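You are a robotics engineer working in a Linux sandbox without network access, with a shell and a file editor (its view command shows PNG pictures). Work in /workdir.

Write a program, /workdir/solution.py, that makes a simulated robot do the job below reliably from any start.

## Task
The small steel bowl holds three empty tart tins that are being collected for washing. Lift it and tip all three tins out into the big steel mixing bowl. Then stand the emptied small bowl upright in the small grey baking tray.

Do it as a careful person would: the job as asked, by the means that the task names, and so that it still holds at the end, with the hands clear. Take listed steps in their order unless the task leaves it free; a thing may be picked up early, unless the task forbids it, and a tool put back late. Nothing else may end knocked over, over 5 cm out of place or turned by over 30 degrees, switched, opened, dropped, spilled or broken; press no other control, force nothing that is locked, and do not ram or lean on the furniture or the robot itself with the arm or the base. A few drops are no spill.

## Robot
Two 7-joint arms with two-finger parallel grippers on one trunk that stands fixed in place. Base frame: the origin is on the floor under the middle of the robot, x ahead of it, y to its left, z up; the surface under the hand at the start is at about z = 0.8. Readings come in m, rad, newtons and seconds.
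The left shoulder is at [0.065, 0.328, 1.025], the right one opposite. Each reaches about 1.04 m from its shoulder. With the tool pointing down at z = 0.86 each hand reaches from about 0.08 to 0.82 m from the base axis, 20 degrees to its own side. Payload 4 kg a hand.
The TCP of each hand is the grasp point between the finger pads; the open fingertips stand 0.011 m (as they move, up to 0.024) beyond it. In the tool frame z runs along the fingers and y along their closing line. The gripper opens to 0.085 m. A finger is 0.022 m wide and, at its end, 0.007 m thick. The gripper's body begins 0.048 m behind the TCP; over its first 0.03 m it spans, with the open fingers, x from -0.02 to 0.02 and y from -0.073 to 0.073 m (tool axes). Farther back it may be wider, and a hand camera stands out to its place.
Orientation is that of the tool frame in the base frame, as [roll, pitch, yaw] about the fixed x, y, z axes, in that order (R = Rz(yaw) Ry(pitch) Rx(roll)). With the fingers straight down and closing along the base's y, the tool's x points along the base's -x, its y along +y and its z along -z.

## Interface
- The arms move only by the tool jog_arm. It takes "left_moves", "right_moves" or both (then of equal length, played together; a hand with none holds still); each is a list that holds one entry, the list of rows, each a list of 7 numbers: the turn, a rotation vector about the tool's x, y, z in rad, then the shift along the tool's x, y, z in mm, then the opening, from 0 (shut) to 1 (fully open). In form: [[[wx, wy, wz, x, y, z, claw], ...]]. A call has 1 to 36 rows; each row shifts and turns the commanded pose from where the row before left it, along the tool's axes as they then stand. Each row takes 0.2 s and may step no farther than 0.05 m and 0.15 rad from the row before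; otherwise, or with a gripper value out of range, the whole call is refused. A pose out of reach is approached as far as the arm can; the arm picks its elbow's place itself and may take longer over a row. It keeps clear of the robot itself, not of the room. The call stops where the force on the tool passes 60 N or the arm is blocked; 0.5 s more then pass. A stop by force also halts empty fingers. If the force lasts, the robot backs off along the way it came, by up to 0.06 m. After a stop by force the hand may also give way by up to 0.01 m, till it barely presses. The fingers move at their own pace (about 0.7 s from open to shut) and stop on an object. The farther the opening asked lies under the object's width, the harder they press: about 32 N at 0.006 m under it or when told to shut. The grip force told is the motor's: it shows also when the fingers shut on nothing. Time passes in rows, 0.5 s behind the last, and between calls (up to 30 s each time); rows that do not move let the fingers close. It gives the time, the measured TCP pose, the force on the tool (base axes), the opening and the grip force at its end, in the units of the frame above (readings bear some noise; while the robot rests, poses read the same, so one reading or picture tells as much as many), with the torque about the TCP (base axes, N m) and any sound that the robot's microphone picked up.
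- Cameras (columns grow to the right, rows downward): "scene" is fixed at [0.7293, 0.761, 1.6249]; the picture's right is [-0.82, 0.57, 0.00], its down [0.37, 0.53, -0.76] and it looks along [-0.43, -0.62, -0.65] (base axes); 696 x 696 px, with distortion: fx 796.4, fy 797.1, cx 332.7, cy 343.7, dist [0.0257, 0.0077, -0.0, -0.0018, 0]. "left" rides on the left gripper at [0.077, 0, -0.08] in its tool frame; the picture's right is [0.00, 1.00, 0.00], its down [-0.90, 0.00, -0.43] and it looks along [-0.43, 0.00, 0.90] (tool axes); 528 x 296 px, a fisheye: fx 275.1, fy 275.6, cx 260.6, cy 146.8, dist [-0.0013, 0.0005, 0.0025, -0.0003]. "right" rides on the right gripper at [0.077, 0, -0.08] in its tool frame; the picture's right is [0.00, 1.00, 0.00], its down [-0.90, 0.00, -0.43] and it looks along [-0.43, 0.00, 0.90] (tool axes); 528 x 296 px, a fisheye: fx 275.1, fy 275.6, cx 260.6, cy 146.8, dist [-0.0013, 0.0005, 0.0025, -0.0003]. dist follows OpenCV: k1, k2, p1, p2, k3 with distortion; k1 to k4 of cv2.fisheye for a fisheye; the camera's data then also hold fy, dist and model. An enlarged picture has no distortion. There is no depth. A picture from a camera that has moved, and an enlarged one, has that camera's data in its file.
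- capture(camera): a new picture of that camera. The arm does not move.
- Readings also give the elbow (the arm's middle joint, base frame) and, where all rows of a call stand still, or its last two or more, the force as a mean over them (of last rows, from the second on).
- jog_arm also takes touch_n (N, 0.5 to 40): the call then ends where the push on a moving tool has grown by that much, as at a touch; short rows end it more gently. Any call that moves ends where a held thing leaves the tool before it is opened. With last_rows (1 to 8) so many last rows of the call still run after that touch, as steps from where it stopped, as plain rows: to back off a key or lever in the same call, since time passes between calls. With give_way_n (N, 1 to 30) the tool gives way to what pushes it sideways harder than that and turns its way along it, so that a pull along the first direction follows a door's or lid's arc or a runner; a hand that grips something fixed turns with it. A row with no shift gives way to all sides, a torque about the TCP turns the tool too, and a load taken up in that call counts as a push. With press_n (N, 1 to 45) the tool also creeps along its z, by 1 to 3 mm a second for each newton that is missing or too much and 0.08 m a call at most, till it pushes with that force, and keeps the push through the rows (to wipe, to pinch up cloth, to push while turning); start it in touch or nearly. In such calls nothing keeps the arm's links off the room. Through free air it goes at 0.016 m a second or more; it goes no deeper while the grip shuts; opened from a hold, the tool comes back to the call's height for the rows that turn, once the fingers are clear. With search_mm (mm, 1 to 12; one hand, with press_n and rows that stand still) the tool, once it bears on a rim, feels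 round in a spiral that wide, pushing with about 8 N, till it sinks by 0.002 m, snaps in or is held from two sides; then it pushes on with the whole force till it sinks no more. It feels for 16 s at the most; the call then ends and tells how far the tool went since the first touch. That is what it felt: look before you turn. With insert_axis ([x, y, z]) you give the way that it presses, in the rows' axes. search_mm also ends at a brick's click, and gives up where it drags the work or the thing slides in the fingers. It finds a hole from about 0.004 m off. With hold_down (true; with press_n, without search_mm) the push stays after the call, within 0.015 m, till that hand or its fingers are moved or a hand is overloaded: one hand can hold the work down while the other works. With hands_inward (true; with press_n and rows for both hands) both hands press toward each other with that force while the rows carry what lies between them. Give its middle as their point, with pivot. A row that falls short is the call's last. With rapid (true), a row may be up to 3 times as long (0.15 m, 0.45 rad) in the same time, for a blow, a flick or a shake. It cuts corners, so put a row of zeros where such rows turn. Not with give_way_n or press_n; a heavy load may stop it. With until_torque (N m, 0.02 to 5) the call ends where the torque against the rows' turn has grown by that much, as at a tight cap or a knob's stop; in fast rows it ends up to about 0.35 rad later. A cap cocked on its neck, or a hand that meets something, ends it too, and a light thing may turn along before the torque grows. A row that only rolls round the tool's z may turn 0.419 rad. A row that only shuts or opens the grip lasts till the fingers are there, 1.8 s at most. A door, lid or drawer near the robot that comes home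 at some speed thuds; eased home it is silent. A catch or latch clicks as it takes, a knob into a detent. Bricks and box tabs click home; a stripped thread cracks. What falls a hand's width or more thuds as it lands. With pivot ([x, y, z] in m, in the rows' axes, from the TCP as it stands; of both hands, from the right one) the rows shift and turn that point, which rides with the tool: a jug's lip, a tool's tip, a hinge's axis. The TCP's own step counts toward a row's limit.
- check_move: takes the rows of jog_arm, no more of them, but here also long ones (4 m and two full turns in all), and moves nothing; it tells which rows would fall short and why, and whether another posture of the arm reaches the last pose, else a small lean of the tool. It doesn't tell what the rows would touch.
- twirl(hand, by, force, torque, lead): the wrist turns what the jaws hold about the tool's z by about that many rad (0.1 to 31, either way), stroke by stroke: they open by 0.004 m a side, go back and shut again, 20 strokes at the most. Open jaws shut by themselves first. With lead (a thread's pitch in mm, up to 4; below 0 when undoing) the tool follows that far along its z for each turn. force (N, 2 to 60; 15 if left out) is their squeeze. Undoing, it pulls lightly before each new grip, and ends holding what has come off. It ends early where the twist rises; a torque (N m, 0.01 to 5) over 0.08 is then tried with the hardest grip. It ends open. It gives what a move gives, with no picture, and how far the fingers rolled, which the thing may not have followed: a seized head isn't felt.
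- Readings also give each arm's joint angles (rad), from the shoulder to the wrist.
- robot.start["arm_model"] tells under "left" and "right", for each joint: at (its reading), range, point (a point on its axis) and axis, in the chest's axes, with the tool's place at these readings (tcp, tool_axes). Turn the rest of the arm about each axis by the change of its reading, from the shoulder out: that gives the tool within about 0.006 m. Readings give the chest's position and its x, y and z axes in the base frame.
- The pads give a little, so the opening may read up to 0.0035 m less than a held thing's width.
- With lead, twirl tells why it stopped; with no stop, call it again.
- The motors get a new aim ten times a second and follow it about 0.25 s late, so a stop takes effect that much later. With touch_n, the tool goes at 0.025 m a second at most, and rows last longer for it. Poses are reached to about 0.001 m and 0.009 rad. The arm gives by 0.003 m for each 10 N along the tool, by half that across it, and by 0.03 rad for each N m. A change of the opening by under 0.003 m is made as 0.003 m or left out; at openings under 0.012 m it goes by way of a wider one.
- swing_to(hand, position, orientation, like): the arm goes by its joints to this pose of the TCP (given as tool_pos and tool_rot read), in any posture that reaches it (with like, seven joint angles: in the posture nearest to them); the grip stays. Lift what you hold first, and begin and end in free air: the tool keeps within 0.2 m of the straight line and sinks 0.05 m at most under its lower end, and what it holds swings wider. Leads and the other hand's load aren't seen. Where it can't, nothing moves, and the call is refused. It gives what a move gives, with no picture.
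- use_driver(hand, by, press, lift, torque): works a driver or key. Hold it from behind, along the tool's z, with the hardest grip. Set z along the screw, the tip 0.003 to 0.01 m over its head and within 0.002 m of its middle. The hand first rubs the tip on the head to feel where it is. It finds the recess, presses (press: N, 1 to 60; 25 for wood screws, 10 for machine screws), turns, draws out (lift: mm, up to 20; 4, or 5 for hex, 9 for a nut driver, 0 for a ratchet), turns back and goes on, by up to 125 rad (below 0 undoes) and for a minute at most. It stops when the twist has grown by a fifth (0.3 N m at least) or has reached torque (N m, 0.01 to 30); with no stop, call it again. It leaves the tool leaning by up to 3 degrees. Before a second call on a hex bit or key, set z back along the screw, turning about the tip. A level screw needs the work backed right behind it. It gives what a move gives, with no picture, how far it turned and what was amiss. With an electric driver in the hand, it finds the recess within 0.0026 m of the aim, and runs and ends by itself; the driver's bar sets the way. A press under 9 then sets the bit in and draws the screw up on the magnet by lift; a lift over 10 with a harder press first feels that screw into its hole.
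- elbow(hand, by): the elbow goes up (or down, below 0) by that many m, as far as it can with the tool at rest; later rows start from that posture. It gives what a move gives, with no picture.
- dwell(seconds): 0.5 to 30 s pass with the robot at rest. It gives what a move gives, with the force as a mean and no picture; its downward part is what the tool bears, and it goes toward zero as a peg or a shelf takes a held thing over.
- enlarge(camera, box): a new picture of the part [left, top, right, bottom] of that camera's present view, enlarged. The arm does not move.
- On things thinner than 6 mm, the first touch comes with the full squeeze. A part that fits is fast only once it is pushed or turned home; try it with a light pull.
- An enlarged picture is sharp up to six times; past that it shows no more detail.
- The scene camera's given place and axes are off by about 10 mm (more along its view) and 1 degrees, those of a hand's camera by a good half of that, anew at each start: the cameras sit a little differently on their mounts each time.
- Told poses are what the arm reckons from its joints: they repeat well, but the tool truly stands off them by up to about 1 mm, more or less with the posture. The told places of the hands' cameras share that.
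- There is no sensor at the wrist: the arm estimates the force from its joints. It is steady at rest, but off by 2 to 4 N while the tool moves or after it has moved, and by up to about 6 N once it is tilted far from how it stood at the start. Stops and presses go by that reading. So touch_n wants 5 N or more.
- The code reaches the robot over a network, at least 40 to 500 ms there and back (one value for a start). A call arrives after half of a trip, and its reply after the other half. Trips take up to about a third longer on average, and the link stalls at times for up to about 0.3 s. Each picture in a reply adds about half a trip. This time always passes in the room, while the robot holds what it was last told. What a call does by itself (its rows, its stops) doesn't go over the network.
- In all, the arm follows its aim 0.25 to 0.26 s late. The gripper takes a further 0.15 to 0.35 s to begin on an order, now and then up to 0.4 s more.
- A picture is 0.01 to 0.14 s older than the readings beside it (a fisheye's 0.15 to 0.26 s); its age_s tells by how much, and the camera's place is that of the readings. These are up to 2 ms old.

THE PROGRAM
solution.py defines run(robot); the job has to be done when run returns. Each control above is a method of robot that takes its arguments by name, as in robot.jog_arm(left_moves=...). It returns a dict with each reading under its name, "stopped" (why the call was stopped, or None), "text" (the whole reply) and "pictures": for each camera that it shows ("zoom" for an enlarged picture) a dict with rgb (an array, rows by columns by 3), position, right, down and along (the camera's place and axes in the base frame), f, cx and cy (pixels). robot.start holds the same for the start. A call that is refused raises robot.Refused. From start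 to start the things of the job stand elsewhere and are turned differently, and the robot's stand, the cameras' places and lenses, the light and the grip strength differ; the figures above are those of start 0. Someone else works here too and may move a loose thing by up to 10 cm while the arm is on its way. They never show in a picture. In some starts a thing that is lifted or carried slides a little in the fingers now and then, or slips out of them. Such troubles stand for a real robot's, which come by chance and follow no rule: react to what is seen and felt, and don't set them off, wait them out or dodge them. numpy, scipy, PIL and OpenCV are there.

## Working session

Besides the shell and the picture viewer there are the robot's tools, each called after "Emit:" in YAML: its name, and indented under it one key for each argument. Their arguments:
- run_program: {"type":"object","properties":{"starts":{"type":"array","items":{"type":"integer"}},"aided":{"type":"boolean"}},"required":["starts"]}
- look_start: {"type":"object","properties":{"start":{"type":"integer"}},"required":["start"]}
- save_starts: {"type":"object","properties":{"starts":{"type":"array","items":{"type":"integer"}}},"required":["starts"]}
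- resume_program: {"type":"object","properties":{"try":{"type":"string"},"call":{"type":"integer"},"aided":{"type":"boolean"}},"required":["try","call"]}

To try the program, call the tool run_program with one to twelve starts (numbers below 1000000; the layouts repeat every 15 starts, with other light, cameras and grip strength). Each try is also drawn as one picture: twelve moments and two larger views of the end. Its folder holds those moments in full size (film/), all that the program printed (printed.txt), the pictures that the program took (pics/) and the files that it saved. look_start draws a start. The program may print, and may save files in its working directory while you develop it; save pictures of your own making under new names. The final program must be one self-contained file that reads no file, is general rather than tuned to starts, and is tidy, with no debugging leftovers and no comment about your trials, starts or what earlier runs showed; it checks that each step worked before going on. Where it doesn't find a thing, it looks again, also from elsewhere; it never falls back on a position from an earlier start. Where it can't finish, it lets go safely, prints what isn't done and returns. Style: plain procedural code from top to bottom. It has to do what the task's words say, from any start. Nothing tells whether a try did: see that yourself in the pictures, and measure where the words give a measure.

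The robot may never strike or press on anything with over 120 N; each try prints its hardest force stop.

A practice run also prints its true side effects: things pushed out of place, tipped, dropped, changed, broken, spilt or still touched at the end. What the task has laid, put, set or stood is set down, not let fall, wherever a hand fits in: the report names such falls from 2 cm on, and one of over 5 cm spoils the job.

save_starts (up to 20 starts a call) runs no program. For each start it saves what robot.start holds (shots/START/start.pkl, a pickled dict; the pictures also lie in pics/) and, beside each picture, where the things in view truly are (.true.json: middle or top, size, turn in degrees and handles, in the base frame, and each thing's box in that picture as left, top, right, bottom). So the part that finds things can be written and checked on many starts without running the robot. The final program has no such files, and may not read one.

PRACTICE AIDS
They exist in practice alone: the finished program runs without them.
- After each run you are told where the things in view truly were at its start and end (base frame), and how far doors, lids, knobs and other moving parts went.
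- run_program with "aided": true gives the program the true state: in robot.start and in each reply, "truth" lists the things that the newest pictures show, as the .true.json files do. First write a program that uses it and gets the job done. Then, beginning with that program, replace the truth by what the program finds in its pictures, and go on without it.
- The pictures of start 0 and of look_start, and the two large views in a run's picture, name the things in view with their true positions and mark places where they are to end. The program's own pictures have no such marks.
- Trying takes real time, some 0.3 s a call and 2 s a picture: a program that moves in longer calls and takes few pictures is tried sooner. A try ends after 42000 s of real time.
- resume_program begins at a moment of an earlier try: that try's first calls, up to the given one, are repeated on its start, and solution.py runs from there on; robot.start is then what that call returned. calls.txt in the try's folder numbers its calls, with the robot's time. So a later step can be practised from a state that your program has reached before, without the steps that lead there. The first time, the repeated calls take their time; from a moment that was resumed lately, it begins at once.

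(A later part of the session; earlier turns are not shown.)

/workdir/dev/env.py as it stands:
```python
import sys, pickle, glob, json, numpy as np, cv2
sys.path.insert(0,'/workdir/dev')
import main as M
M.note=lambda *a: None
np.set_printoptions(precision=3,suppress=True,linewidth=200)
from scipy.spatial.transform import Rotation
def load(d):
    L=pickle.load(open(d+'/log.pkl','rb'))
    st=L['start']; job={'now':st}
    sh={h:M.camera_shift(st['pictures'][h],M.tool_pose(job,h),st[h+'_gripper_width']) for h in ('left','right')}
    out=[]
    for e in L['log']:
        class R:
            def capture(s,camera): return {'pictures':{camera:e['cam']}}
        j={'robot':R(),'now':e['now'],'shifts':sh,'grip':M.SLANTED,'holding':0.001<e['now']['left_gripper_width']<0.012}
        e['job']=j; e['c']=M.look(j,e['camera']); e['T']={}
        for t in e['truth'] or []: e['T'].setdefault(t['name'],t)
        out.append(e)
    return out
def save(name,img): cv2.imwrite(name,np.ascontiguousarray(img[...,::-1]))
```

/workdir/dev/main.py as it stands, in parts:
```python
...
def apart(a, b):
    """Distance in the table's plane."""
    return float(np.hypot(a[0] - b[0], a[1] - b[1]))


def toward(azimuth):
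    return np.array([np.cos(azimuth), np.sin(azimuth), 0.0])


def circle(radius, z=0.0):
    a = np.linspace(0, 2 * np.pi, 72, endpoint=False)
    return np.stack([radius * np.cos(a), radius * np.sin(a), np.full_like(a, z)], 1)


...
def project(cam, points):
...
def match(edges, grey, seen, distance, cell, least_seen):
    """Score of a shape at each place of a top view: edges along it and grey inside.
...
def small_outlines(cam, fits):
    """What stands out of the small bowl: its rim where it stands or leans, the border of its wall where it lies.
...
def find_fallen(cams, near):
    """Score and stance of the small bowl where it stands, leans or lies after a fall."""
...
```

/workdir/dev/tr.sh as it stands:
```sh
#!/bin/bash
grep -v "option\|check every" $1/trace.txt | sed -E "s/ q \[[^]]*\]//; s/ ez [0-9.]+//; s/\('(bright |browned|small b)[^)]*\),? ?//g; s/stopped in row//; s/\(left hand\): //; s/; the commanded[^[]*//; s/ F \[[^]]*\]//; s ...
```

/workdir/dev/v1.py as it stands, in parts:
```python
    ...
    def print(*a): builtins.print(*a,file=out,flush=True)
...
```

Emit:
run_program:
  starts: [137,138,139,140,142,143,146,141]
  aided: true

```text
start 137: the program ran to its end; ended at 240 s after 131 calls; force stops 0; side effects: bowl tipped; bowl was pushed out of place; weighing cup was dropped, not set down; picture: runs/012_start137/film.png
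truly, at the start (base frame, m): small steel bowl middle [0.338, 0.241, 0.83], turned 164.0 degrees; steel mixing bowl middle [0.355, -0.043, 0.845], turned 14.0 degrees; bright tart tin middle [0.338, 0.241, 0.811], turned 164.0 degrees; browned tart tin middle [0.338, 0.241, 0.815], turned 164.0 degrees; bright tart tin middle [0.338, 0.241, 0.819], turned 166.0 degrees; small baking tray top [0.381, -0.331, 0.803], turned 93.0 degrees; custard jug middle [0.554, 0.152, 0.86], turned -97.0 degrees; tart shell middle [0.62, -0.013, 0.901], turned -30.0 degrees; tart shell middle [0.669, 0.041, 0.901], turned -52.0 degrees; tart shell middle [0.642, -0.084, 0.901], turned 157.0 degrees; tart shell middle [0.584, -0.048, 0.841], turned 146.0 degrees
truly, at the end (base frame, m): small steel bowl middle [0.333, -0.128, 0.842], turned 129.0 degrees; steel mixing bowl middle [0.342, -0.108, 0.858], turned 1.0 degrees; browned tart tin middle [0.332, -0.128, 0.826], turned 128.0 degrees; bright tart tin middle [0.329, -0.122, 0.834], turned 143.0 degrees; small baking tray top [0.381, -0.331, 0.803], turned 93.0 degrees; tart shell middle [0.564, -0.174, 0.841], turned 29.0 degrees; tart shell middle [0.584, -0.048, 0.841], turned 146.0 degrees; tart shell middle [0.62, -0.013, 0.901], turned -30.0 degrees; small baking tray middle [0.381, -0.331, 0.808], turned 93.0 degrees; tart shell middle [0.642, -0.084, 0.901], turned 157.0 degrees; tart shell middle [0.598, -0.234, 0.871], turned -165.0 degrees; tart shell middle [0.629, 0.009, 0.841], turned 97.0 degrees; custard jug middle [0.554, 0.152, 0.86], turned -97.0 degrees; tart shell middle [0.691, -0.028, 0.901], turned -90.0 degrees; tart shell middle [0.669, 0.041, 0.901], turned -52.0 degrees; tart shell middle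 [0.634, -0.297, 0.871], turned -26.0 degrees
The small bowl slipped out of the fingers; it is picked up again.
Not done: tipping out the tins and standing the bowl in the tray (the small bowl could not be gripped).

start 138: the program ran to its end; ended at 138 s after 67 calls; force stops 0; side effects: none; picture: runs/012_start138/film.png
truly, at the start (base frame, m): small steel bowl middle [0.362, 0.314, 0.83], turned -34.0 degrees; steel mixing bowl middle [0.364, 0.123, 0.845], turned 16.0 degrees; bright tart tin middle [0.362, 0.314, 0.819], turned -32.0 degrees; small baking tray top [0.418, -0.26, 0.803], turned 96.0 degrees; tart shell middle [0.593, -0.093, 0.841], turned 32.0 degrees; small baking tray middle [0.418, -0.26, 0.808], turned 96.0 degrees; tart shell middle [0.666, 0.001, 0.901], turned 160.0 degrees; tart shell middle [0.639, 0.07, 0.901], turned -27.0 degrees; tart shell middle [0.622, -0.16, 0.841], turned 62.0 degrees; tart shell middle [0.605, 0.033, 0.841], turned 149.0 degrees; tart shell middle [0.669, -0.212, 0.871], turned -23.0 degrees
truly, at the end (base frame, m): small steel bowl middle [0.408, -0.269, 0.834], turned 72.0 degrees; steel mixing bowl middle [0.366, 0.126, 0.845], turned 15.0 degrees; bright tart tin middle [0.388, 0.129, 0.829], turned -119.0 degrees; browned tart tin middle [0.385, 0.128, 0.824], turned -74.0 degrees; bright tart tin middle [0.364, 0.122, 0.811], turned 50.0 degrees; small baking tray top [0.418, -0.26, 0.803], turned 96.0 degrees; small baking tray middle [0.418, -0.26, 0.808], turned 96.0 degrees; tart shell middle [0.629, -0.151, 0.871], turned -162.0 degrees; tart shell middle [0.593, -0.093, 0.841], turned 32.0 degrees; tart shell middle [0.622, -0.16, 0.841], turned 62.0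 degrees; tart shell middle [0.669, -0.212, 0.871], turned -23.0 degrees; tart shell middle [0.666, 0.001, 0.901], turned 160.0 degrees; tart shell middle [0.605, 0.033, 0.841], turned 149.0 degrees; tart shell middle [0.639, 0.07, 0.901], turned -27.0 degrees; tart shell middle [0.742, -0.207, 0.871], turned 86.0 degrees; tart shell middle [0.737, -0.011, 0.901], turned -172.0 degrees
The small bowl slipped out of the fingers; it is picked up again.
Done: the tins are tipped into the mixing bowl and the small bowl stands in the tray.

start 139: the program ran to its end; ended at 132 s after 65 calls; force stops 0; side effects: none; picture: runs/012_start139/film.png
truly, at the start (base frame, m): small steel bowl middle [0.199, 0.411, 0.83], turned -173.0 degrees; steel mixing bowl middle [0.275, 0.143, 0.845], turned -1.0 degrees; bright tart tin middle [0.199, 0.411, 0.811], turned -173.0 degrees; browned tart tin middle [0.199, 0.411, 0.815], turned -173.0 degrees; bright tart tin middle [0.199, 0.411, 0.819], turned -172.0 degrees; small baking tray top [0.359, -0.267, 0.803], turned 96.0 degrees; tart shell middle [0.577, 0.065, 0.901], turned -26.0 degrees; tart shell middle [0.604, -0.003, 0.901], turned 161.0 degrees; tart shell middle [0.649, 0.055, 0.901], turned -86.0 degrees; tart shell middle [0.622, 0.122, 0.901], turned -48.0 degrees; tart shell middle [0.544, 0.028, 0.841], turned 150.0 degrees; tart shell middle [0.676, -0.014, 0.901], turned -171.0 degrees; tart shell middle [0.532, -0.098, 0.841], turned 33.0 degrees; tart shell middle [0.585, 0.088, 0.841], turned 101.0 degrees; tart shell middle [0.694, 0.111, 0.901], turned 92.0 degrees; grey rag middle [0.531, 0.405, 0.813], its own corners [[0.564, 0.395, 0.801], [0.549, 0.475, 0.816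], [0.512, 0.492, 0.817], [0.481, 0.326, 0.801]], 35% lying open
truly, at the end (base frame, m): small steel bowl middle [0.365, -0.284, 0.834], turned -75.0 degrees; steel mixing bowl middle [0.277, 0.149, 0.845], turned -1.0 degrees; bright tart tin middle [0.272, 0.181, 0.834], turned 91.0 degrees; browned tart tin middle [0.307, 0.185, 0.836], turned -131.0 degrees; bright tart tin middle [0.275, 0.146, 0.811], turned -131.0 degrees; small baking tray top [0.359, -0.267, 0.803], turned 96.0 degrees; small baking tray middle [0.359, -0.267, 0.808], turned 96.0 degrees; tart shell middle [0.569, -0.156, 0.871], turned -162.0 degrees; tart shell middle [0.532, -0.098, 0.841], turned 33.0 degrees; tart shell middle [0.562, -0.165, 0.841], turned 63.0 degrees; tart shell middle [0.61, -0.217, 0.871], turned -22.0 degrees; tart shell middle [0.604, -0.003, 0.901], turned 161.0 degrees; tart shell middle [0.544, 0.028, 0.841], turned 150.0 degrees; tart shell middle [0.577, 0.065, 0.901], turned -26.0 degrees; tart shell middle [0.683, -0.211, 0.871], turned 87.0 degrees; tart shell middle [0.676, -0.014, 0.901], turned -171.0 degrees
The small bowl slipped out of the fingers; it is picked up again.
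Done: the tins are tipped into the mixing bowl and the small bowl stands in the tray.

start 140: the program ran to its end; ended at 200 s after 92 calls; force stops 0; side effects: none; picture: runs/012_start140/film.png
truly, at the start (base frame, m): small steel bowl middle [0.418, 0.301, 0.83], turned 55.0 degrees; steel mixing bowl middle [0.384, 0.063, 0.845], turned -138.0 degrees; bright tart tin middle [0.418, 0.301, 0.819], turned 57.0 degrees; small baking tray top [0.448, -0.254, 0.803], turned 97.0 degrees; small baking tray middle [0.448, -0.254, 0.808], turned 97.0 degrees; tart shell middle [0.62, -0.084, 0.841], turned 33.0 degrees; tart shell middle [0.692, 0.012, 0.901], turned 161.0 degrees; tart shell middle [0.664, 0.08, 0.901], turned -26.0 degrees; tart shell middle [0.631, 0.043, 0.841], turned 150.0 degrees; tart shell middle [0.651, -0.15, 0.841], turned 63.0 degrees
truly, at the end (base frame, m): small steel bowl middle [0.449, -0.255, 0.834], turned -47.0 degrees; steel mixing bowl middle [0.384, 0.063, 0.845], turned -138.0 degrees; bright tart tin middle [0.371, 0.104, 0.832], turned 6.0 degrees; browned tart tin middle [0.353, 0.023, 0.835], turned -14.0 degrees; bright tart tin middle [0.385, 0.067, 0.811], turned -96.0 degrees; small baking tray top [0.448, -0.254, 0.803], turned 97.0 degrees; small baking tray middle [0.448, -0.254, 0.808], turned 97.0 degrees; tart shell middle [0.658, -0.141, 0.871], turned -161.0 degrees; tart shell middle [0.62, -0.084, 0.841], turned 33.0 degrees; tart shell middle [0.651, -0.15, 0.841], turned 63.0 degrees; tart shell middle [0.699, -0.202, 0.871], turned -22.0 degrees; tart shell middle [0.692, 0.012, 0.901], turned 161.0 degrees; tart shell middle [0.631, 0.043, 0.841], turned 150.0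 degrees; tart shell middle [0.664, 0.08, 0.901], turned -26.0 degrees; tart shell middle [0.772, -0.195, 0.871], turned 87.0 degrees; tart shell middle [0.763, 0.001, 0.901], turned -171.0 degrees
The small bowl slipped out of the fingers; it is picked up again.
Done: the tins are tipped into the mixing bowl and the small bowl stands in the tray.

start 142: the program ran to its end; ended at 208 s after 89 calls; force stops 0; side effects: none; picture: runs/012_start142/film.png
truly, at the start (base frame, m): small steel bowl middle [0.279, 0.363, 0.83], turned 70.0 degrees; steel mixing bowl middle [0.335, -0.02, 0.845], turned 164.0 degrees; bright tart tin middle [0.279, 0.363, 0.819], turned 72.0 degrees; small baking tray top [0.3, -0.359, 0.803], turned 83.0 degrees; custard jug middle [0.548, 0.09, 0.86], turned -107.0 degrees; tart shell middle [0.587, -0.084, 0.901], turned -39.0 degrees; tart shell middle [0.598, -0.157, 0.901], turned 148.0 degrees; tart shell middle [0.644, -0.038, 0.901], turned -61.0 degrees; tart shell middle [0.506, -0.233, 0.841], turned 20.0 degrees; tart shell middle [0.546, -0.113, 0.841], turned 137.0 degrees; grey rag middle [0.617, 0.258, 0.813], its own corners [[0.648, 0.24, 0.801], [0.65, 0.322, 0.816], [0.618, 0.347, 0.817], [0.55, 0.191, 0.801]], 35% lying open; tart shell middle [0.654, -0.11, 0.901], turned -99.0 degrees; tart shell middle [0.521, -0.305, 0.841], turned 50.0 degrees; tart shell middle [0.6, -0.063, 0.841], turned 88.0 degrees; tart shell middle [0.665, -0.183, 0.901], turned 176.0 degrees; tart shell middle [0.711, -0.065, 0.901], turned 79.0 degrees
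truly, at the end (base frame, m): small steel bowl middle [0.291, -0.37, 0.834], turned -168.0 degrees; steel mixing bowl middle [0.337, -0.017, 0.845], turned 166.0 degrees; bright tart tin middle [0.35, -0.007, 0.834], turned -39.0 degrees; browned tart tin middle [0.325, -0.038, 0.824], turned 1.0 degrees; bright tart tin middle [0.336, -0.021, 0.811], turned 10.0 degrees; small baking tray top [0.3, -0.359, 0.803], turned 83.0 degrees; small baking tray middle [0.3, -0.359, 0.808], turned 83.0 degrees; tart shell middle [0.53, -0.298, 0.871], turned -175.0 degrees; tart shell middle [0.506, -0.233, 0.841], turned 20.0 degrees; tart shell middle [0.521, -0.305, 0.841], turned 50.0 degrees; tart shell middle [0.556, -0.366, 0.871], turned -35.0 degrees; tart shell middle [0.598, -0.157, 0.901], turned 148.0 degrees; tart shell middle [0.546, -0.113, 0.841], turned 137.0 degrees; tart shell middle [0.587, -0.084, 0.901], turned -39.0 degrees; pastry brush middle [0.443, -0.648, 0.806], turned 87.0 degrees; tart shell middle [0.629, -0.377, 0.871], turned 74.0 degrees
The small bowl slipped out of the fingers; it is picked up again.
Done: the tins are tipped into the mixing bowl and the small bowl stands in the tray.

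start 143: the program ran to its end; ended at 201 s after 86 calls; force stops 0; side effects: none; picture: runs/012_start143/film.png
truly, at the start (base frame, m): small steel bowl middle [0.238, 0.43, 0.83], turned -68.0 degrees; steel mixing bowl middle [0.356, 0.269, 0.845], turned 99.0 degrees; bright tart tin middle [0.238, 0.43, 0.819], turned -66.0 degrees; small baking tray top [0.409, -0.225, 0.803], turned 96.0 degrees; tart shell middle [0.628, 0.107, 0.901], turned -27.0 degrees; tart shell middle [0.655, 0.038, 0.901], turned 161.0 degrees; tart shell middle [0.583, -0.057, 0.841], turned 33.0 degrees; tart shell middle [0.595, 0.07, 0.841], turned 149.0 degrees; tart shell middle [0.613, -0.123, 0.841], turned 63.0 degrees; tart shell middle [0.674, 0.164, 0.901], turned -48.0 degrees; tart shell middle [0.7, 0.096, 0.901], turned -87.0 degrees; small baking tray middle [0.409, -0.225, 0.808], turned 96.0 degrees; tart shell middle [0.637, 0.13, 0.841], turned 101.0 degrees; custard jug middle [0.553, 0.268, 0.86], turned -94.0 degrees; tart shell middle [0.727, 0.027, 0.901], turned -171.0 degrees; tart shell middle [0.66, -0.175, 0.871], turned -22.0 degrees
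truly, at the end (base frame, m): small steel bowl middle [0.413, -0.215, 0.834], turned 7.0 degrees; steel mixing bowl middle [0.355, 0.27, 0.845], turned 99.0 degrees; bright tart tin middle [0.392, 0.303, 0.84], turned 91.0 degrees; browned tart tin middle [0.363, 0.252, 0.824], turned 145.0 degrees; bright tart tin middle [0.355, 0.274, 0.811], turned 159.0 degrees; small baking tray top [0.409, -0.225, 0.803], turned 96.0 degrees; small baking tray middle [0.409, -0.225, 0.808], turned 96.0 degrees; tart shell middle [0.62, -0.114, 0.871], turned -162.0 degrees; tart shell middle [0.583, -0.057, 0.841], turned 33.0 degrees; tart shell middle [0.613, -0.123, 0.841], turned 63.0 degrees; tart shell middle [0.66, -0.175, 0.871], turned -22.0 degrees; tart shell middle [0.655, 0.038, 0.901], turned 161.0 degrees; tart shell middle [0.595, 0.07, 0.841], turned 149.0 degrees; tart shell middle [0.628, 0.107, 0.901], turned -27.0 degrees; tart shell middle [0.727, 0.027, 0.901], turned -171.0 degrees; tart shell middle [0.733, -0.17, 0.871], turned 86.0 degrees
The small bowl slipped out of the fingers; it is picked up again.
Done: the tins are tipped into the mixing bowl and the small bowl stands in the tray.

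start 146: the program ran to its end; ended at 209 s after 80 calls; force stops 0; side effects: weighing cup tipped; weighing cup was dropped, not set down; picture: runs/012_start146/film.png
truly, at the start (base frame, m): small steel bowl middle [0.324, 0.31, 0.83], turned 175.0 degrees; steel mixing bowl middle [0.329, 0.053, 0.845], turned 142.0 degrees; bright tart tin middle [0.324, 0.31, 0.819], turned 177.0 degrees; small baking tray top [0.347, -0.312, 0.803], turned 86.0 degrees; custard jug middle [0.572, 0.15, 0.86], turned -104.0 degrees; tart shell middle [0.619, -0.022, 0.901], turned -36.0 degrees; tart shell middle [0.634, -0.094, 0.901], turned 151.0 degrees; tart shell middle [0.547, -0.175, 0.841], turned 23.0 degrees; tart shell middle [0.58, -0.053, 0.841], turned 140.0 degrees; tart shell middle [0.565, -0.246, 0.841], turned 53.0 degrees; tart shell middle [0.688, -0.044, 0.901], turned -96.0 degrees; tart shell middle [0.674, 0.027, 0.901], turned -58.0 degrees; small baking tray middle [0.347, -0.312, 0.808], turned 86.0 degrees; tart shell middle [0.631, -0.001, 0.841], turned 91.0 degrees; tart shell middle [0.703, -0.117, 0.901], turned 179.0 degrees; grey rag middle [0.632, 0.321, 0.813], its own corners [[0.663, 0.305, 0.801], [0.662, 0.387, 0.816], [0.628, 0.41, 0.817], [0.569, 0.251, 0.801]], 35% lying open
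truly, at the end (base frame, m): small steel bowl middle [0.392, -0.355, 0.846], turned -154.0 degrees; steel mixing bowl middle [0.329, 0.053, 0.845], turned 142.0 degrees; bright tart tin middle [0.312, 0.061, 0.824], turned -4.0 degrees; browned tart tin middle [0.309, 0.063, 0.829], turned 30.0 degrees; bright tart tin middle [0.329, 0.049, 0.811], turned -137.0 degrees; small baking tray top [0.347, -0.312, 0.803], turned 86.0 degrees; small baking tray middle [0.347, -0.312, 0.808], turned 86.0 degrees; tart shell middle [0.574, -0.238, 0.871], turned -172.0 degrees; tart shell middle [0.565, -0.246, 0.841], turned 53.0 degrees; tart shell middle [0.603, -0.305, 0.871], turned -32.0 degrees; tart shell middle [0.634, -0.094, 0.901], turned 151.0 degrees; tart shell middle [0.676, -0.312, 0.871], turned 77.0 degrees; tart shell middle [0.58, -0.053, 0.841], turned 140.0 degrees; tart shell middle [0.619, -0.022, 0.901], turned -36.0 degrees; pastry brush middle [0.505, -0.592, 0.806], turned 90.0 degrees; tart shell middle [0.703, -0.117, 0.901], turned 179.0 degrees
The small bowl slipped out of the fingers; it is picked up again.
Not done: standing the small bowl in the tray (the small bowl was not found).

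start 141: the program ran to its end; ended at 221 s after 83 calls; force stops 0; side effects: none; picture: runs/012_start141/film.png
truly, at the start (base frame, m): small steel bowl middle [0.357, 0.439, 0.83], turned -89.0 degrees; steel mixing bowl middle [0.393, -0.013, 0.845], turned 58.0 degrees; bright tart tin middle [0.357, 0.439, 0.819], turned -88.0 degrees; small baking tray top [0.428, -0.295, 0.803], turned 92.0 degrees; tart shell middle [0.673, 0.019, 0.901], turned -31.0 degrees; tart shell middle [0.615, -0.14, 0.841], turned 28.0 degrees; tart shell middle [0.694, -0.051, 0.901], turned 156.0 degrees; tart shell middle [0.636, -0.015, 0.841], turned 145.0 degrees; small baking tray middle [0.428, -0.295, 0.808], turned 92.0 degrees; tart shell middle [0.639, -0.209, 0.841], turned 58.0 degrees
truly, at the end (base frame, m): small steel bowl middle [0.422, -0.29, 0.834], turned -143.0 degrees; steel mixing bowl middle [0.394, -0.014, 0.845], turned 58.0 degrees; bright tart tin middle [0.351, -0.003, 0.832], turned 166.0 degrees; browned tart tin middle [0.355, -0.003, 0.836], turned 165.0 degrees; bright tart tin middle [0.39, -0.014, 0.811], turned 158.0 degrees; small baking tray top [0.428, -0.295, 0.803], turned 92.0 degrees; small baking tray middle [0.428, -0.295, 0.808], turned 92.0 degrees; tart shell middle [0.647, -0.201, 0.871], turned -166.0 degrees; tart shell middle [0.615, -0.14, 0.841], turned 28.0 degrees; tart shell middle [0.639, -0.209, 0.841], turned 58.0 degrees; tart shell middle [0.683, -0.265, 0.871], turned -27.0 degrees; tart shell middle [0.694, -0.051, 0.901], turned 156.0 degrees; tart shell middle [0.636, -0.015, 0.841], turned 145.0 degrees; tart shell middle [0.673, 0.019, 0.901], turned -31.0 degrees; tart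 shell middle [0.756, -0.265, 0.871], turned 82.0 degrees; tart shell middle [0.765, -0.068, 0.901], turned -176.0 degrees
The small bowl slipped out of the fingers; it is picked up again.
The small bowl slipped out of the fingers; it is picked up again.
Done: the tins are tipped into the mixing bowl and the small bowl stands in the tray.
```

```bash
cd /workdir; dev/tr.sh runs/012_start137 | sed -n '/INJECTED/,$p' | head -90
```

```text
INJECTED at [0.3369, -0.1218, 1.0072]
21 j 3 t 47.2 p [0.3369, -0.1219, 1.0072] w 0.0 28.0  [([0.332, -0.105, 0.842], 8)]
22 dwell left t 49.9 p [0.3369, -0.1219, 1.0072] w 0.0 27.8  [([0.332, -0.105, 0.842], 8)]
23 j 2 t 51.0 p [0.3367, -0.1219, 1.0503] w 0.0 27.9  [([0.332, -0.105, 0.842], 8)]
24 c scene [([0.332, -0.105, 0.842], 8), ('steel m', [0.338, -0.081, 0.858], 48), ]
    rim 0.05 0.708 [ 0.305 -0.092  0.861]
25 c right [([0.332, -0.105, 0.842], 8), ('steel m', [0.338, -0.081, 0.858], 48), ]
    rim 0.05 0.778 [ 0.333 -0.075  0.855]
26 swing_to left t 54.6 p [0.2272, -0.0746, 1.0952] w 0.0 27.5  [([0.332, -0.105, 0.842], 8)]
27 j 4 t 57.0 p [0.2276, -0.0746, 1.095] w 0.0852 0.0  [([0.332, -0.105, 0.842], 8)]
28 c left [([0.332, -0.105, 0.842], 8), ('steel m', [0.338, -0.081, 0.858], 48), ]
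    rim 0.05 0.951 [ 0.333 -0.103  0.863]
29 swing_to left t 59.2 p [0.2929, -0.0426, 1.0947] w 0.0852 0.1  [([0.332, -0.105, 0.842], 8)]
30 c left [([0.332, -0.105, 0.842], 8), ('steel m', [0.338, -0.081, 0.858], 48), ]
31 swing_to left t 61.3 p [0.1989, -0.0871, 1.0946] w 0.0852 0.0  [([0.332, -0.105, 0.842], 8)]
32 c left [([0.332, -0.105, 0.842], 8), ('steel m', [0.338, -0.081, 0.858], 48), ]
33 swing_to left t 64.9 p [0.2868, -0.0549, 1.0947] w 0.0852 0.1  [([0.332, -0.105, 0.842], 8)]
34 c left [([0.332, -0.105, 0.842], 8), ('steel m', [0.338, -0.081, 0.858], 48), ]
    fallen 0.917 [ 0.327 -0.103  0.872  0.201 -0.235]
35 swing_to left t 72.8 p [0.3499, -0.0838, 1.0525] w 0.0852 0.1  [([0.332, -0.105, 0.842], 8)]
37 j 4 t 75.3 p [0.35, -0.0839, 1.0525] w 0.0256 0.0  [([0.332, -0.105, 0.842], 8)]
38 j 4 t 77.0 p [0.3574, -0.0788, 0.9626] w 0.026 1.0  [([0.331, -0.106, 0.842], 8)]
39 j 7 t 78.6 p [0.3583, -0.0773, 0.9533] w 0.026 0.5 STOP  2 the force on the tool changed by as much as was asked[([0.328, -0.109, 0.842], 8)]
40 j 1 t 79.5 p [0.3558, -0.079, 0.9627] w 0.0256 0.0  [([0.328, -0.109, 0.842], 8)]
41 j 3 t 80.9 p [0.3567, -0.0789, 1.0502] w 0.0256 0.0  [([0.328, -0.109, 0.842], 8)]
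42 c scene [([0.328, -0.109, 0.842], 8), ('steel m', [0.335, -0.085, 0.858], 48), ]
    rim 0.05 0.603 [ 0.299 -0.096  0.857]
43 c right [([0.328, -0.109, 0.842], 8), ('steel m', [0.335, -0.085, 0.858], 48), ]
    rim 0.05 0.688 [ 0.33  -0.086  0.861]
44 swing_to left t 87.3 p [0.2248, -0.0763, 1.0948] w 0.0256 0.0  [([0.328, -0.109, 0.842], 8)]
45 j 4 t 89.6 p [0.225, -0.0763, 1.0947] w 0.0852 0.0  [([0.328, -0.109, 0.842], 8)]
46 c left [([0.328, -0.109, 0.842], 8), ('steel m', [0.335, -0.085, 0.858], 48), ]
    rim 0.05 0.949 [ 0.328 -0.107  0.863]
47 swing_to left t 92.0 p [0.2929, -0.0423, 1.0947] w 0.0852 0.0  [([0.328, -0.109, 0.842], 8)]
48 c left [([0.328, -0.109, 0.842], 8), ('steel m', [0.335, -0.085, 0.858], 48), ]
49 swing_to left t 93.8 p [0.1981, -0.0869, 1.0946] w 0.0852 0.1  [([0.328, -0.109, 0.842], 8)]
50 c left [([0.328, -0.109, 0.842], 8), ('steel m', [0.335, -0.085, 0.858], 48), ]
51 swing_to left t 97.3 p [0.2868, -0.0548, 1.0947] w 0.0852 0.1  [([0.328, -0.109, 0.842], 8)]
52 c left [([0.328, -0.109, 0.842], 8), ('steel m', [0.335, -0.085, 0.858], 48), ]
    fallen 0.908 [ 0.324 -0.108  0.87   0.21  -0.21 ]
53 swing_to left t 103.7 p [0.3327, -0.0704, 1.0485] w 0.0852 0.2  [([0.328, -0.109, 0.842], 8)]
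55 j 4 t 106.5 p [0.3328, -0.0703, 1.0487] w 0.0256 0.0  [([0.328, -0.109, 0.842], 8)]
56 j 4 t 108.1 p [0.3346, -0.0656, 0.9601] w 0.026 0.9  [([0.328, -0.109, 0.842], 8)]
57 j 8 t 109.5 p [0.3344, -0.0654, 0.9544] w 0.0256 0.1 STOP  2 the force on the tool changed by as much as was asked[([0.327, -0.114, 0.843], 6)]
58 j 1 t 110.4 p [0.3342, -0.067, 0.9587] w 0.0256 0.0  [([0.327, -0.115, 0.842], 7)]
59 j 4 t 111.9 p [0.3335, -0.0663, 1.0506] w 0.0256 0.0  [([0.327, -0.115, 0.842], 7)]
60 c scene [([0.327, -0.115, 0.842], 7), ('steel m', [0.333, -0.093, 0.858], 48), ]
    rim 0.05 0.698 [ 0.297 -0.106  0.855]
61 c right [([0.327, -0.115, 0.842], 7), ('steel m', [0.333, -0.093, 0.858], 48), ]
    rim 0.05 0.729 [ 0.329 -0.106  0.869]
62 swing_to left t 116.2 p [0.2276, -0.077, 1.0951] w 0.0256 0.0  [([0.327, -0.115, 0.842], 7)]
63 j 4 t 118.3 p [0.2277, -0.0769, 1.095] w 0.0852 0.0  [([0.327, -0.115, 0.842], 7)]
64 c left [([0.327, -0.115, 0.842], 7), ('steel m', [0.333, -0.093, 0.858], 48), ]
    rim 0.05 0.943 [ 0.328 -0.114  0.863]
65 swing_to left t 121.1 p [0.2928, -0.0427, 1.0943] w 0.0852 0.2  [([0.327, -0.115, 0.842], 7)]
66 c left [([0.327, -0.115, 0.842], 7), ('steel m', [0.333, -0.093, 0.858], 48), ]
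67 swing_to left t 123.2 p [0.1986, -0.087, 1.0942] w 0.0852 0.0  [([0.327, -0.115, 0.842], 7)]
68 c left [([0.327, -0.115, 0.842], 7), ('steel m', [0.333, -0.093, 0.858], 48), ]
69 swing_to left t 126.6 p [0.2867, -0.0543, 1.094] w 0.0852 0.0  [([0.327, -0.115, 0.842], 7)]
70 c left [([0.327, -0.115, 0.842], 7), ('steel m', [0.333, -0.093, 0.858], 48), ]
    fallen 0.907 [ 0.324 -0.116  0.869  0.214 -0.187]
71 swing_to left t 133.9 p [0.3467, -0.0895, 1.0476] w 0.0852 0.0  [([0.327, -0.115, 0.842], 7)]
73 j 4 t 136.6 p [0.3465, -0.0894, 1.0477] w 0.0256 0.1  [([0.327, -0.115, 0.842], 7)]
74 j 3 t 138.0 p [0.3524, -0.0847, 0.9599] w 0.026 1.3  [([0.327, -0.115, 0.842], 7)]
75 j 8 t 139.3 p [0.3516, -0.085, 0.9541] w 0.0256 0.7 STOP  2 the force on the tool changed by as much as was asked[([0.323, -0.118, 0.842], 7)]
76 j 1 t 140.3 p [0.3505, -0.0846, 0.9578] w 0.0256 0.0  [([0.323, -0.119, 0.842], 7)]
77 j 4 t 141.8 p [0.3501, -0.0845, 1.0505] w 0.0256 0.0  [([0.323, -0.119, 0.842], 7)]
78 c scene [([0.323, -0.119, 0.842], 7), ('steel m', [0.33, -0.096, 0.858], 48), ]
    rim 0.05 0.601 [ 0.294 -0.107  0.857]
79 c right [([0.323, -0.119, 0.842], 7), ('steel m', [0.33, -0.096, 0.858], 48), ]
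    rim 0.05 0.68 [ 0.327 -0.112  0.869]
80 swing_to left t 147.2 p [0.2274, -0.0779, 1.0945] w 0.0256 0.1  [([0.323, -0.119, 0.842], 7)]
81 j 4 t 149.3 p [0.2281, -0.0781, 1.095] w 0.0848 0.1  [([0.323, -0.119, 0.842], 7)]
82 c left [([0.323, -0.119, 0.842], 7), ('steel m', [0.33, -0.096, 0.858], 48), ]
    rim 0.05 0.923 [ 0.326 -0.119  0.857]
83 swing_to left t 152.3 p [0.2926, -0.0429, 1.0942] w 0.0848 0.0  [([0.323, -0.119, 0.842], 7)]
84 c left [([0.323, -0.119, 0.842], 7), ('steel m', [0.33, -0.096, 0.858], 48), ]
85 swing_to left t 154.3 p [0.1981, -0.0867, 1.0941] w 0.0848 0.1  [([0.323, -0.119, 0.842], 7)]
86 c left [([0.323, -0.119, 0.842], 7), ('steel m', [0.33, -0.096, 0.858], 48), ]
87 swing_to left t 157.8 p [0.2866, -0.055, 1.0944] w 0.0848 0.0  [([0.323, -0.119, 0.842], 7)]
88 c left [([0.323, -0.119, 0.842], 7), ('steel m', [0.33, -0.096, 0.858], 48), ]
    fallen 0.903 [ 0.319 -0.119  0.872  0.229 -0.24 ]
89 swing_to left t 167.1 p [0.3524, -0.1125, 1.0515] w 0.0848 0.1  [([0.323, -0.119, 0.842], 7)]
91 j 4 t 170.0 p [0.3522, -0.1123, 1.0515] w 0.0252 0.0  [([0.323, -0.119, 0.842], 7)]
92 j 4 t 171.7 p [0.3587, -0.1103, 0.9613] w 0.0252 0.0  [([0.327, -0.118, 0.843], 5)]
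93 j 7 t 174.7 p [0.3666, -0.1105, 0.919] w 0.0252 0.4 STOP  6 the force on the tool changed by as much as was asked[([0.336, -0.122, 0.842], 9)]
94 j 3 t 176.1 p [0.3588, -0.1106, 0.9625] w 0.0252 0.1  [([0.336, -0.122, 0.842], 9)]
95 j 3 t 177.4 p [0.3584, -0.11, 1.0502] w 0.0252 0.1  [([0.336, -0.122, 0.842], 9)]
96 c scene [([0.336, -0.122, 0.842], 9), ('steel m', [0.346, -0.1, 0.858], 48), ]
    rim 0.05 0.639 [ 0.317 -0.106  0.869]
```

```bash
cd /workdir && dev/tr.sh runs/012_start146 | sed -n '/INJECTED/,$p' | grep -v "swing_to\| c left\|>>" | head -50; echo; dev/tr.sh runs/012_start141 | sed -n '/INJECTED/,$p' | grep -v "swing_to\| c left\|rim 0.05" | head -60
```

```text
INJECTED at [0.2938, -0.2423, 0.9924]
26 j 3 t 68.1 p [0.2937, -0.2423, 0.9923] w 0.0 15.7  [([0.392, -0.355, 0.846], 77)]
27 dwell left t 71.1 p [0.2937, -0.2423, 0.9923] w 0.0 16.1  [([0.392, -0.355, 0.846], 77)]
28 j 2 t 72.4 p [0.2934, -0.2417, 1.0499] w 0.0 16.6  [([0.392, -0.355, 0.846], 77)]
29 c scene [([0.392, -0.355, 0.846], 77), ('steel m', [0.329, 0.053, 0.845], 0), ]
    rim 0.05 0.501 [ 0.412 -0.344  0.869]
30 c right [([0.392, -0.355, 0.846], 77), ('steel m', [0.329, 0.053, 0.845], 0), ]
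    rim 0.05 0.543 [ 0.393 -0.404  0.869]
32 j 4 t 81.3 p [0.3856, -0.2994, 1.0944] w 0.085 0.1  [([0.392, -0.355, 0.846], 77)]
    rim 0.05 0.447 [ 0.331 -0.265  0.863]
    rim 0.05 0.45 [ 0.384 -0.365  0.859]
    rim 0.05 0.451 [0.514 0.638 0.869]
    rim 0.05 0.575 [0.336 0.086 0.869]
    rim 0.05 0.609 [0.297 0.03  0.859]
    rim 0.05 0.477 [ 0.384 -0.364  0.857]
    fallen 0.556 [ 0.289  0.048  0.867 -0.627 -0.329]
    fallen 0.719 [ 0.395 -0.384  0.848  1.325 -0.038]
    fallen 0.317 [ 0.473  0.491  0.863  0.533 -0.897]
    fallen 0.597 [ 0.305  0.079  0.863 -0.431  0.856]
    fallen 0.561 [0.308 0.024 0.875 0.02  0.353]
    fallen 0.69 [ 0.395 -0.383  0.846  1.349 -0.042]

INJECTED at [0.4409, -0.0058, 0.997]
18 j 3 t 52.9 p [0.4409, -0.0059, 0.9969] w 0.0 17.3  [([0.423, -0.016, 0.856], 54)]
19 dwell left t 55.9 p [0.4409, -0.0059, 0.9969] w 0.0 17.3  [([0.423, -0.016, 0.856], 54)]
20 j 2 t 57.2 p [0.4416, -0.0055, 1.0501] w 0.0 17.1  [([0.423, -0.016, 0.856], 54)]
21 c scene [([0.423, -0.016, 0.856], 54), ('steel m', [0.393, -0.013, 0.845], 0), ]
22 c right [([0.423, -0.016, 0.856], 54), ('steel m', [0.393, -0.013, 0.845], 0), ]
24 j 4 t 67.0 p [0.5258, 0.3065, 1.0949] w 0.0852 0.1  [([0.423, -0.016, 0.856], 54)]
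    fallen 0.772 [ 0.406 -0.014  0.87  -0.105 -0.744]
42 j 4 t 119.4 p [0.3565, -0.0074, 1.045] w 0.0261 0.2  [([0.423, -0.016, 0.856], 54)]
43 j 3 t 120.9 p [0.4028, -0.0139, 0.9682] w 0.0261 0.0  [([0.423, -0.016, 0.856], 54)]
44 j 7 t 124.7 p [0.4385, -0.0183, 0.9077] w 0.0261 0.0  [([0.423, -0.016, 0.856], 54)]
45 j 4 t 127.1 p [0.4383, -0.0185, 0.9076] w 0.0039 17.7  [([0.422, -0.016, 0.86], 44)]
46 j 7 t 129.4 p [0.4383, -0.0192, 1.0298] w 0.0036 17.2  [([0.429, -0.017, 0.97], 44)]
47 j 1 t 130.6 p [0.4374, -0.0182, 1.049] w 0.0036 17.2  [([0.428, -0.016, 0.989], 44)]
49 j 36 t 139.1 p [0.3307, 0.2301, 1.006] w 0.0033 16.7  [([0.38, 0.24, 0.957], 2)]
50 j 28 t 148.3 p [0.3925, 0.3451, 1.0005] w 0.0 17.6 STOP  21 the held thing left the tool[([0.386, 0.332, 0.842], 24)]
    >> heard: thud
51 dwell left t 151.3 p [0.3925, 0.3451, 1.0004] w 0.0 16.5  [([0.373, 0.371, 0.83], 0)]
52 j 2 t 152.7 p [0.392, 0.3449, 1.0501] w 0.0 16.8  [([0.373, 0.371, 0.83], 0)]
53 c scene [([0.373, 0.371, 0.83], 0), ('steel m', [0.394, -0.014, 0.845], 0), ]
54 c right [([0.373, 0.371, 0.83], 0), ('steel m', [0.394, -0.014, 0.845], 0), ]
56 j 4 t 165.3 p [0.44, 0.2871, 1.0949] w 0.0852 0.2  [([0.373, 0.371, 0.83], 0)]
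    chosen -20.0
59 j 7 t 169.1 p [0.4358, 0.3313, 0.9218] w 0.0429 0.0  [([0.373, 0.371, 0.83], 0)]
61 j 9 t 173.9 p [0.4217, 0.3655, 0.8644] w 0.0429 0.1  [([0.373, 0.371, 0.83], 0)]
63 j 4 t 177.0 p [0.4217, 0.3653, 0.8646] w 0.006 19.5  [([0.374, 0.371, 0.831], 1)]
64 j 7 t 179.4 p [0.4218, 0.3657, 0.9941] w 0.006 20.3  [([0.374, 0.371, 0.96], 1)]
66 j 18 t 184.4 p [0.3784, -0.0946, 1.0051] w 0.006 20.0  [([0.363, -0.065, 0.957], 30)]
    rim 0.09 0.931 [ 0.397 -0.013  0.884]
68 j 17 t 189.5 p [0.4409, -0.0028, 0.9969] w 0.0057 19.7  [([0.391, -0.024, 0.972], 108)]
69 j 2 t 190.8 p [0.4407, -0.003, 0.9966] w 0.0057 19.1  [([0.391, -0.024, 0.972], 108)]
70 j 17 t 195.2 p [0.3796, -0.0922, 1.0059] w 0.0057 19.2  [([0.365, -0.062, 0.956], 28)]
    ridges 0.002
73 j 20 t 201.3 p [0.3801, -0.2756, 0.9958] w 0.0057 19.2  [([0.426, -0.29, 0.961], 2)]
74 c right [([0.426, -0.29, 0.96], 2), ('steel m', [0.394, -0.014, 0.845], 0), ]
    tray 0.942 [ 0.422 -0.29   0.816  1.623]
75 j 4 t 204.2 p [0.3746, -0.277, 0.9157] w 0.0057 19.5  [([0.421, -0.291, 0.881], 2)]
76 j 14 t 208.0 p [0.3755, -0.2769, 0.8696] w 0.0057 19.5 STOP  14 the force on the tool changed by as much as was asked[([0.422, -0.29, 0.835], 1)]
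77 j 4 t 210.3 p [0.3755, -0.277, 0.8697] w 0.0429 0.0  [([0.422, -0.29, 0.834], 0)]
78 j 7 t 212.7 p [0.3688, -0.2397, 0.9286] w 0.0429 0.1  [([0.422, -0.29, 0.834], 0)]
79 j 5 t 214.6 p [0.368, -0.2393, 1.0511] w 0.0852 0.1  [([0.422, -0.29, 0.834], 0)]
    tray 0.936 [ 0.428 -0.296  0.816  1.623]
    ridges 0.022
    in tray 0.008 0.007
```

```bash
cd /workdir && cat > dev/t_f3.py <<'EOF'
import sys,time,re; sys.path.insert(0,'dev')
from env import *
def triples(pats):
    out=[]
    for d in sorted(sum([glob.glob(a) for a in pats],[])):
        E={e['n']:e for e in load(d)}; caps=[]
        for l in open(d+'/trace.txt'):
            m=re.match(r'(\d+) capture left',l)
            if m: caps.append(int(m.group(1)))
            if l.strip().startswith('fallen'):
                es=[E[n] for n in caps[-3:]]
                b=next((e['T']['small steel bowl'] for e in es if 'small steel bowl' in e['T']),None)
                ax=np.mean([e['c']['position']+e['c']['along']*0.4 for e in es],0)
                out.append(dict(d=d[5:],n=caps[-1],cams=[e['c'] for e in es],b=b,spot=ax,line=l.strip()))
    return out
def draw(cam,st,z=3):
    fit=np.r_[st[:3],st[4]*M.toward(st[3]+np.pi/2)[:2]]
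    P=M.project(cam,M.small_outlines(cam,fit[None]))[0]; c=P.mean(0).round().astype(int)
    im=cv2.copyMakeBorder(cam['rgb'],100,100,100,100,cv2.BORDER_CONSTANT)[c[1]+35:c[1]+165,c[0]+35:c[0]+165]
    im=cv2.resize(im,None,fx=z,fy=z,interpolation=cv2.INTER_CUBIC)
    for p in P: cv2.circle(im,tuple((((p-c+65)+0.5)*z-0.5).round().astype(int).tolist()),1,(0,255,0),-1)
    return im
if __name__=='__main__':
    T=triples(sys.argv[1:]); pickle.dump(T,open('/tmp/tri.pkl','wb')); ims=[]; seen=set()
    for t in T:
        b=t['b']; near=b and M.apart(b['centre'],t['spot'])<0.17
        print(t['d'],t['n'],t['line'],b and (b['centre'],b['tilt']),'NEAR' if near else '')
        if near and t['d'] not in seen:
            seen.add(t['d']); s,st=M.find_fallen(t['cams'],t['spot']); ims+= [draw(c,st) for c in t['cams'][:2]]
    while len(ims)%4: ims.append(np.zeros_like(ims[0]))
    save('dev/a.png',np.vstack([np.hstack(ims[i:i+4]) for i in range(0,len(ims),4)]))
EOF
python3 dev/t_f3.py 'runs/012_*'
```

```text
012_start137 34 fallen 0.917 [ 0.327 -0.103  0.872  0.201 -0.235] ([0.332, -0.105, 0.842], 8) NEAR
012_start137 52 fallen 0.908 [ 0.324 -0.108  0.87   0.21  -0.21 ] ([0.328, -0.109, 0.842], 8) NEAR
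012_start137 70 fallen 0.907 [ 0.324 -0.116  0.869  0.214 -0.187] ([0.327, -0.115, 0.842], 7) NEAR
012_start137 88 fallen 0.903 [ 0.319 -0.119  0.872  0.229 -0.24 ] ([0.323, -0.119, 0.842], 7) NEAR
012_start137 106 fallen 0.832 [ 0.34  -0.125  0.868  0.254 -0.017] ([0.336, -0.122, 0.842], 9) NEAR
012_start137 124 fallen 0.814 [ 0.339 -0.128  0.868  0.296 -0.062] ([0.337, -0.125, 0.842], 9) NEAR
012_start138 42 fallen 0.826 [ 0.378  0.15   0.851 -1.186  0.533] ([0.365, 0.123, 0.846], 75) NEAR
012_start139 40 fallen 0.848 [ 0.289  0.174  0.849 -1.269  0.411] ([0.277, 0.142, 0.846], 77) NEAR
012_start140 35 fallen 0.936 [0.399 0.049 0.875 0.084 0.14 ] ([0.396, 0.053, 0.849], 10) NEAR
012_start141 39 fallen 0.772 [ 0.406 -0.014  0.87  -0.105 -0.744] ([0.423, -0.016, 0.856], 54) NEAR
012_start142 44 fallen 0.913 [ 0.326 -0.031  0.904 -0.606  0.327] ([0.317, -0.051, 0.89], 42) NEAR
012_start143 41 fallen 0.96 [ 0.368  0.261  0.885 -0.617  0.063] ([0.367, 0.243, 0.865], 37) NEAR
012_start146 49 fallen 0.556 [ 0.289  0.048  0.867 -0.627 -0.329] ([0.392, -0.355, 0.846], 77) 
012_start146 55 fallen 0.719 [ 0.395 -0.384  0.848  1.325 -0.038] ([0.392, -0.355, 0.846], 77) NEAR
012_start146 61 fallen 0.317 [ 0.473  0.491  0.863  0.533 -0.897] ([0.392, -0.355, 0.846], 77) 
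012_start146 67 fallen 0.597 [ 0.305  0.079  0.863 -0.431  0.856] ([0.392, -0.355, 0.846], 77) 
012_start146 73 fallen 0.561 [0.308 0.024 0.875 0.02  0.353] ([0.392, -0.355, 0.846], 77) 
012_start146 79 fallen 0.69 [ 0.395 -0.383  0.846  1.349 -0.042] ([0.392, -0.355, 0.846], 77) NEAR
```

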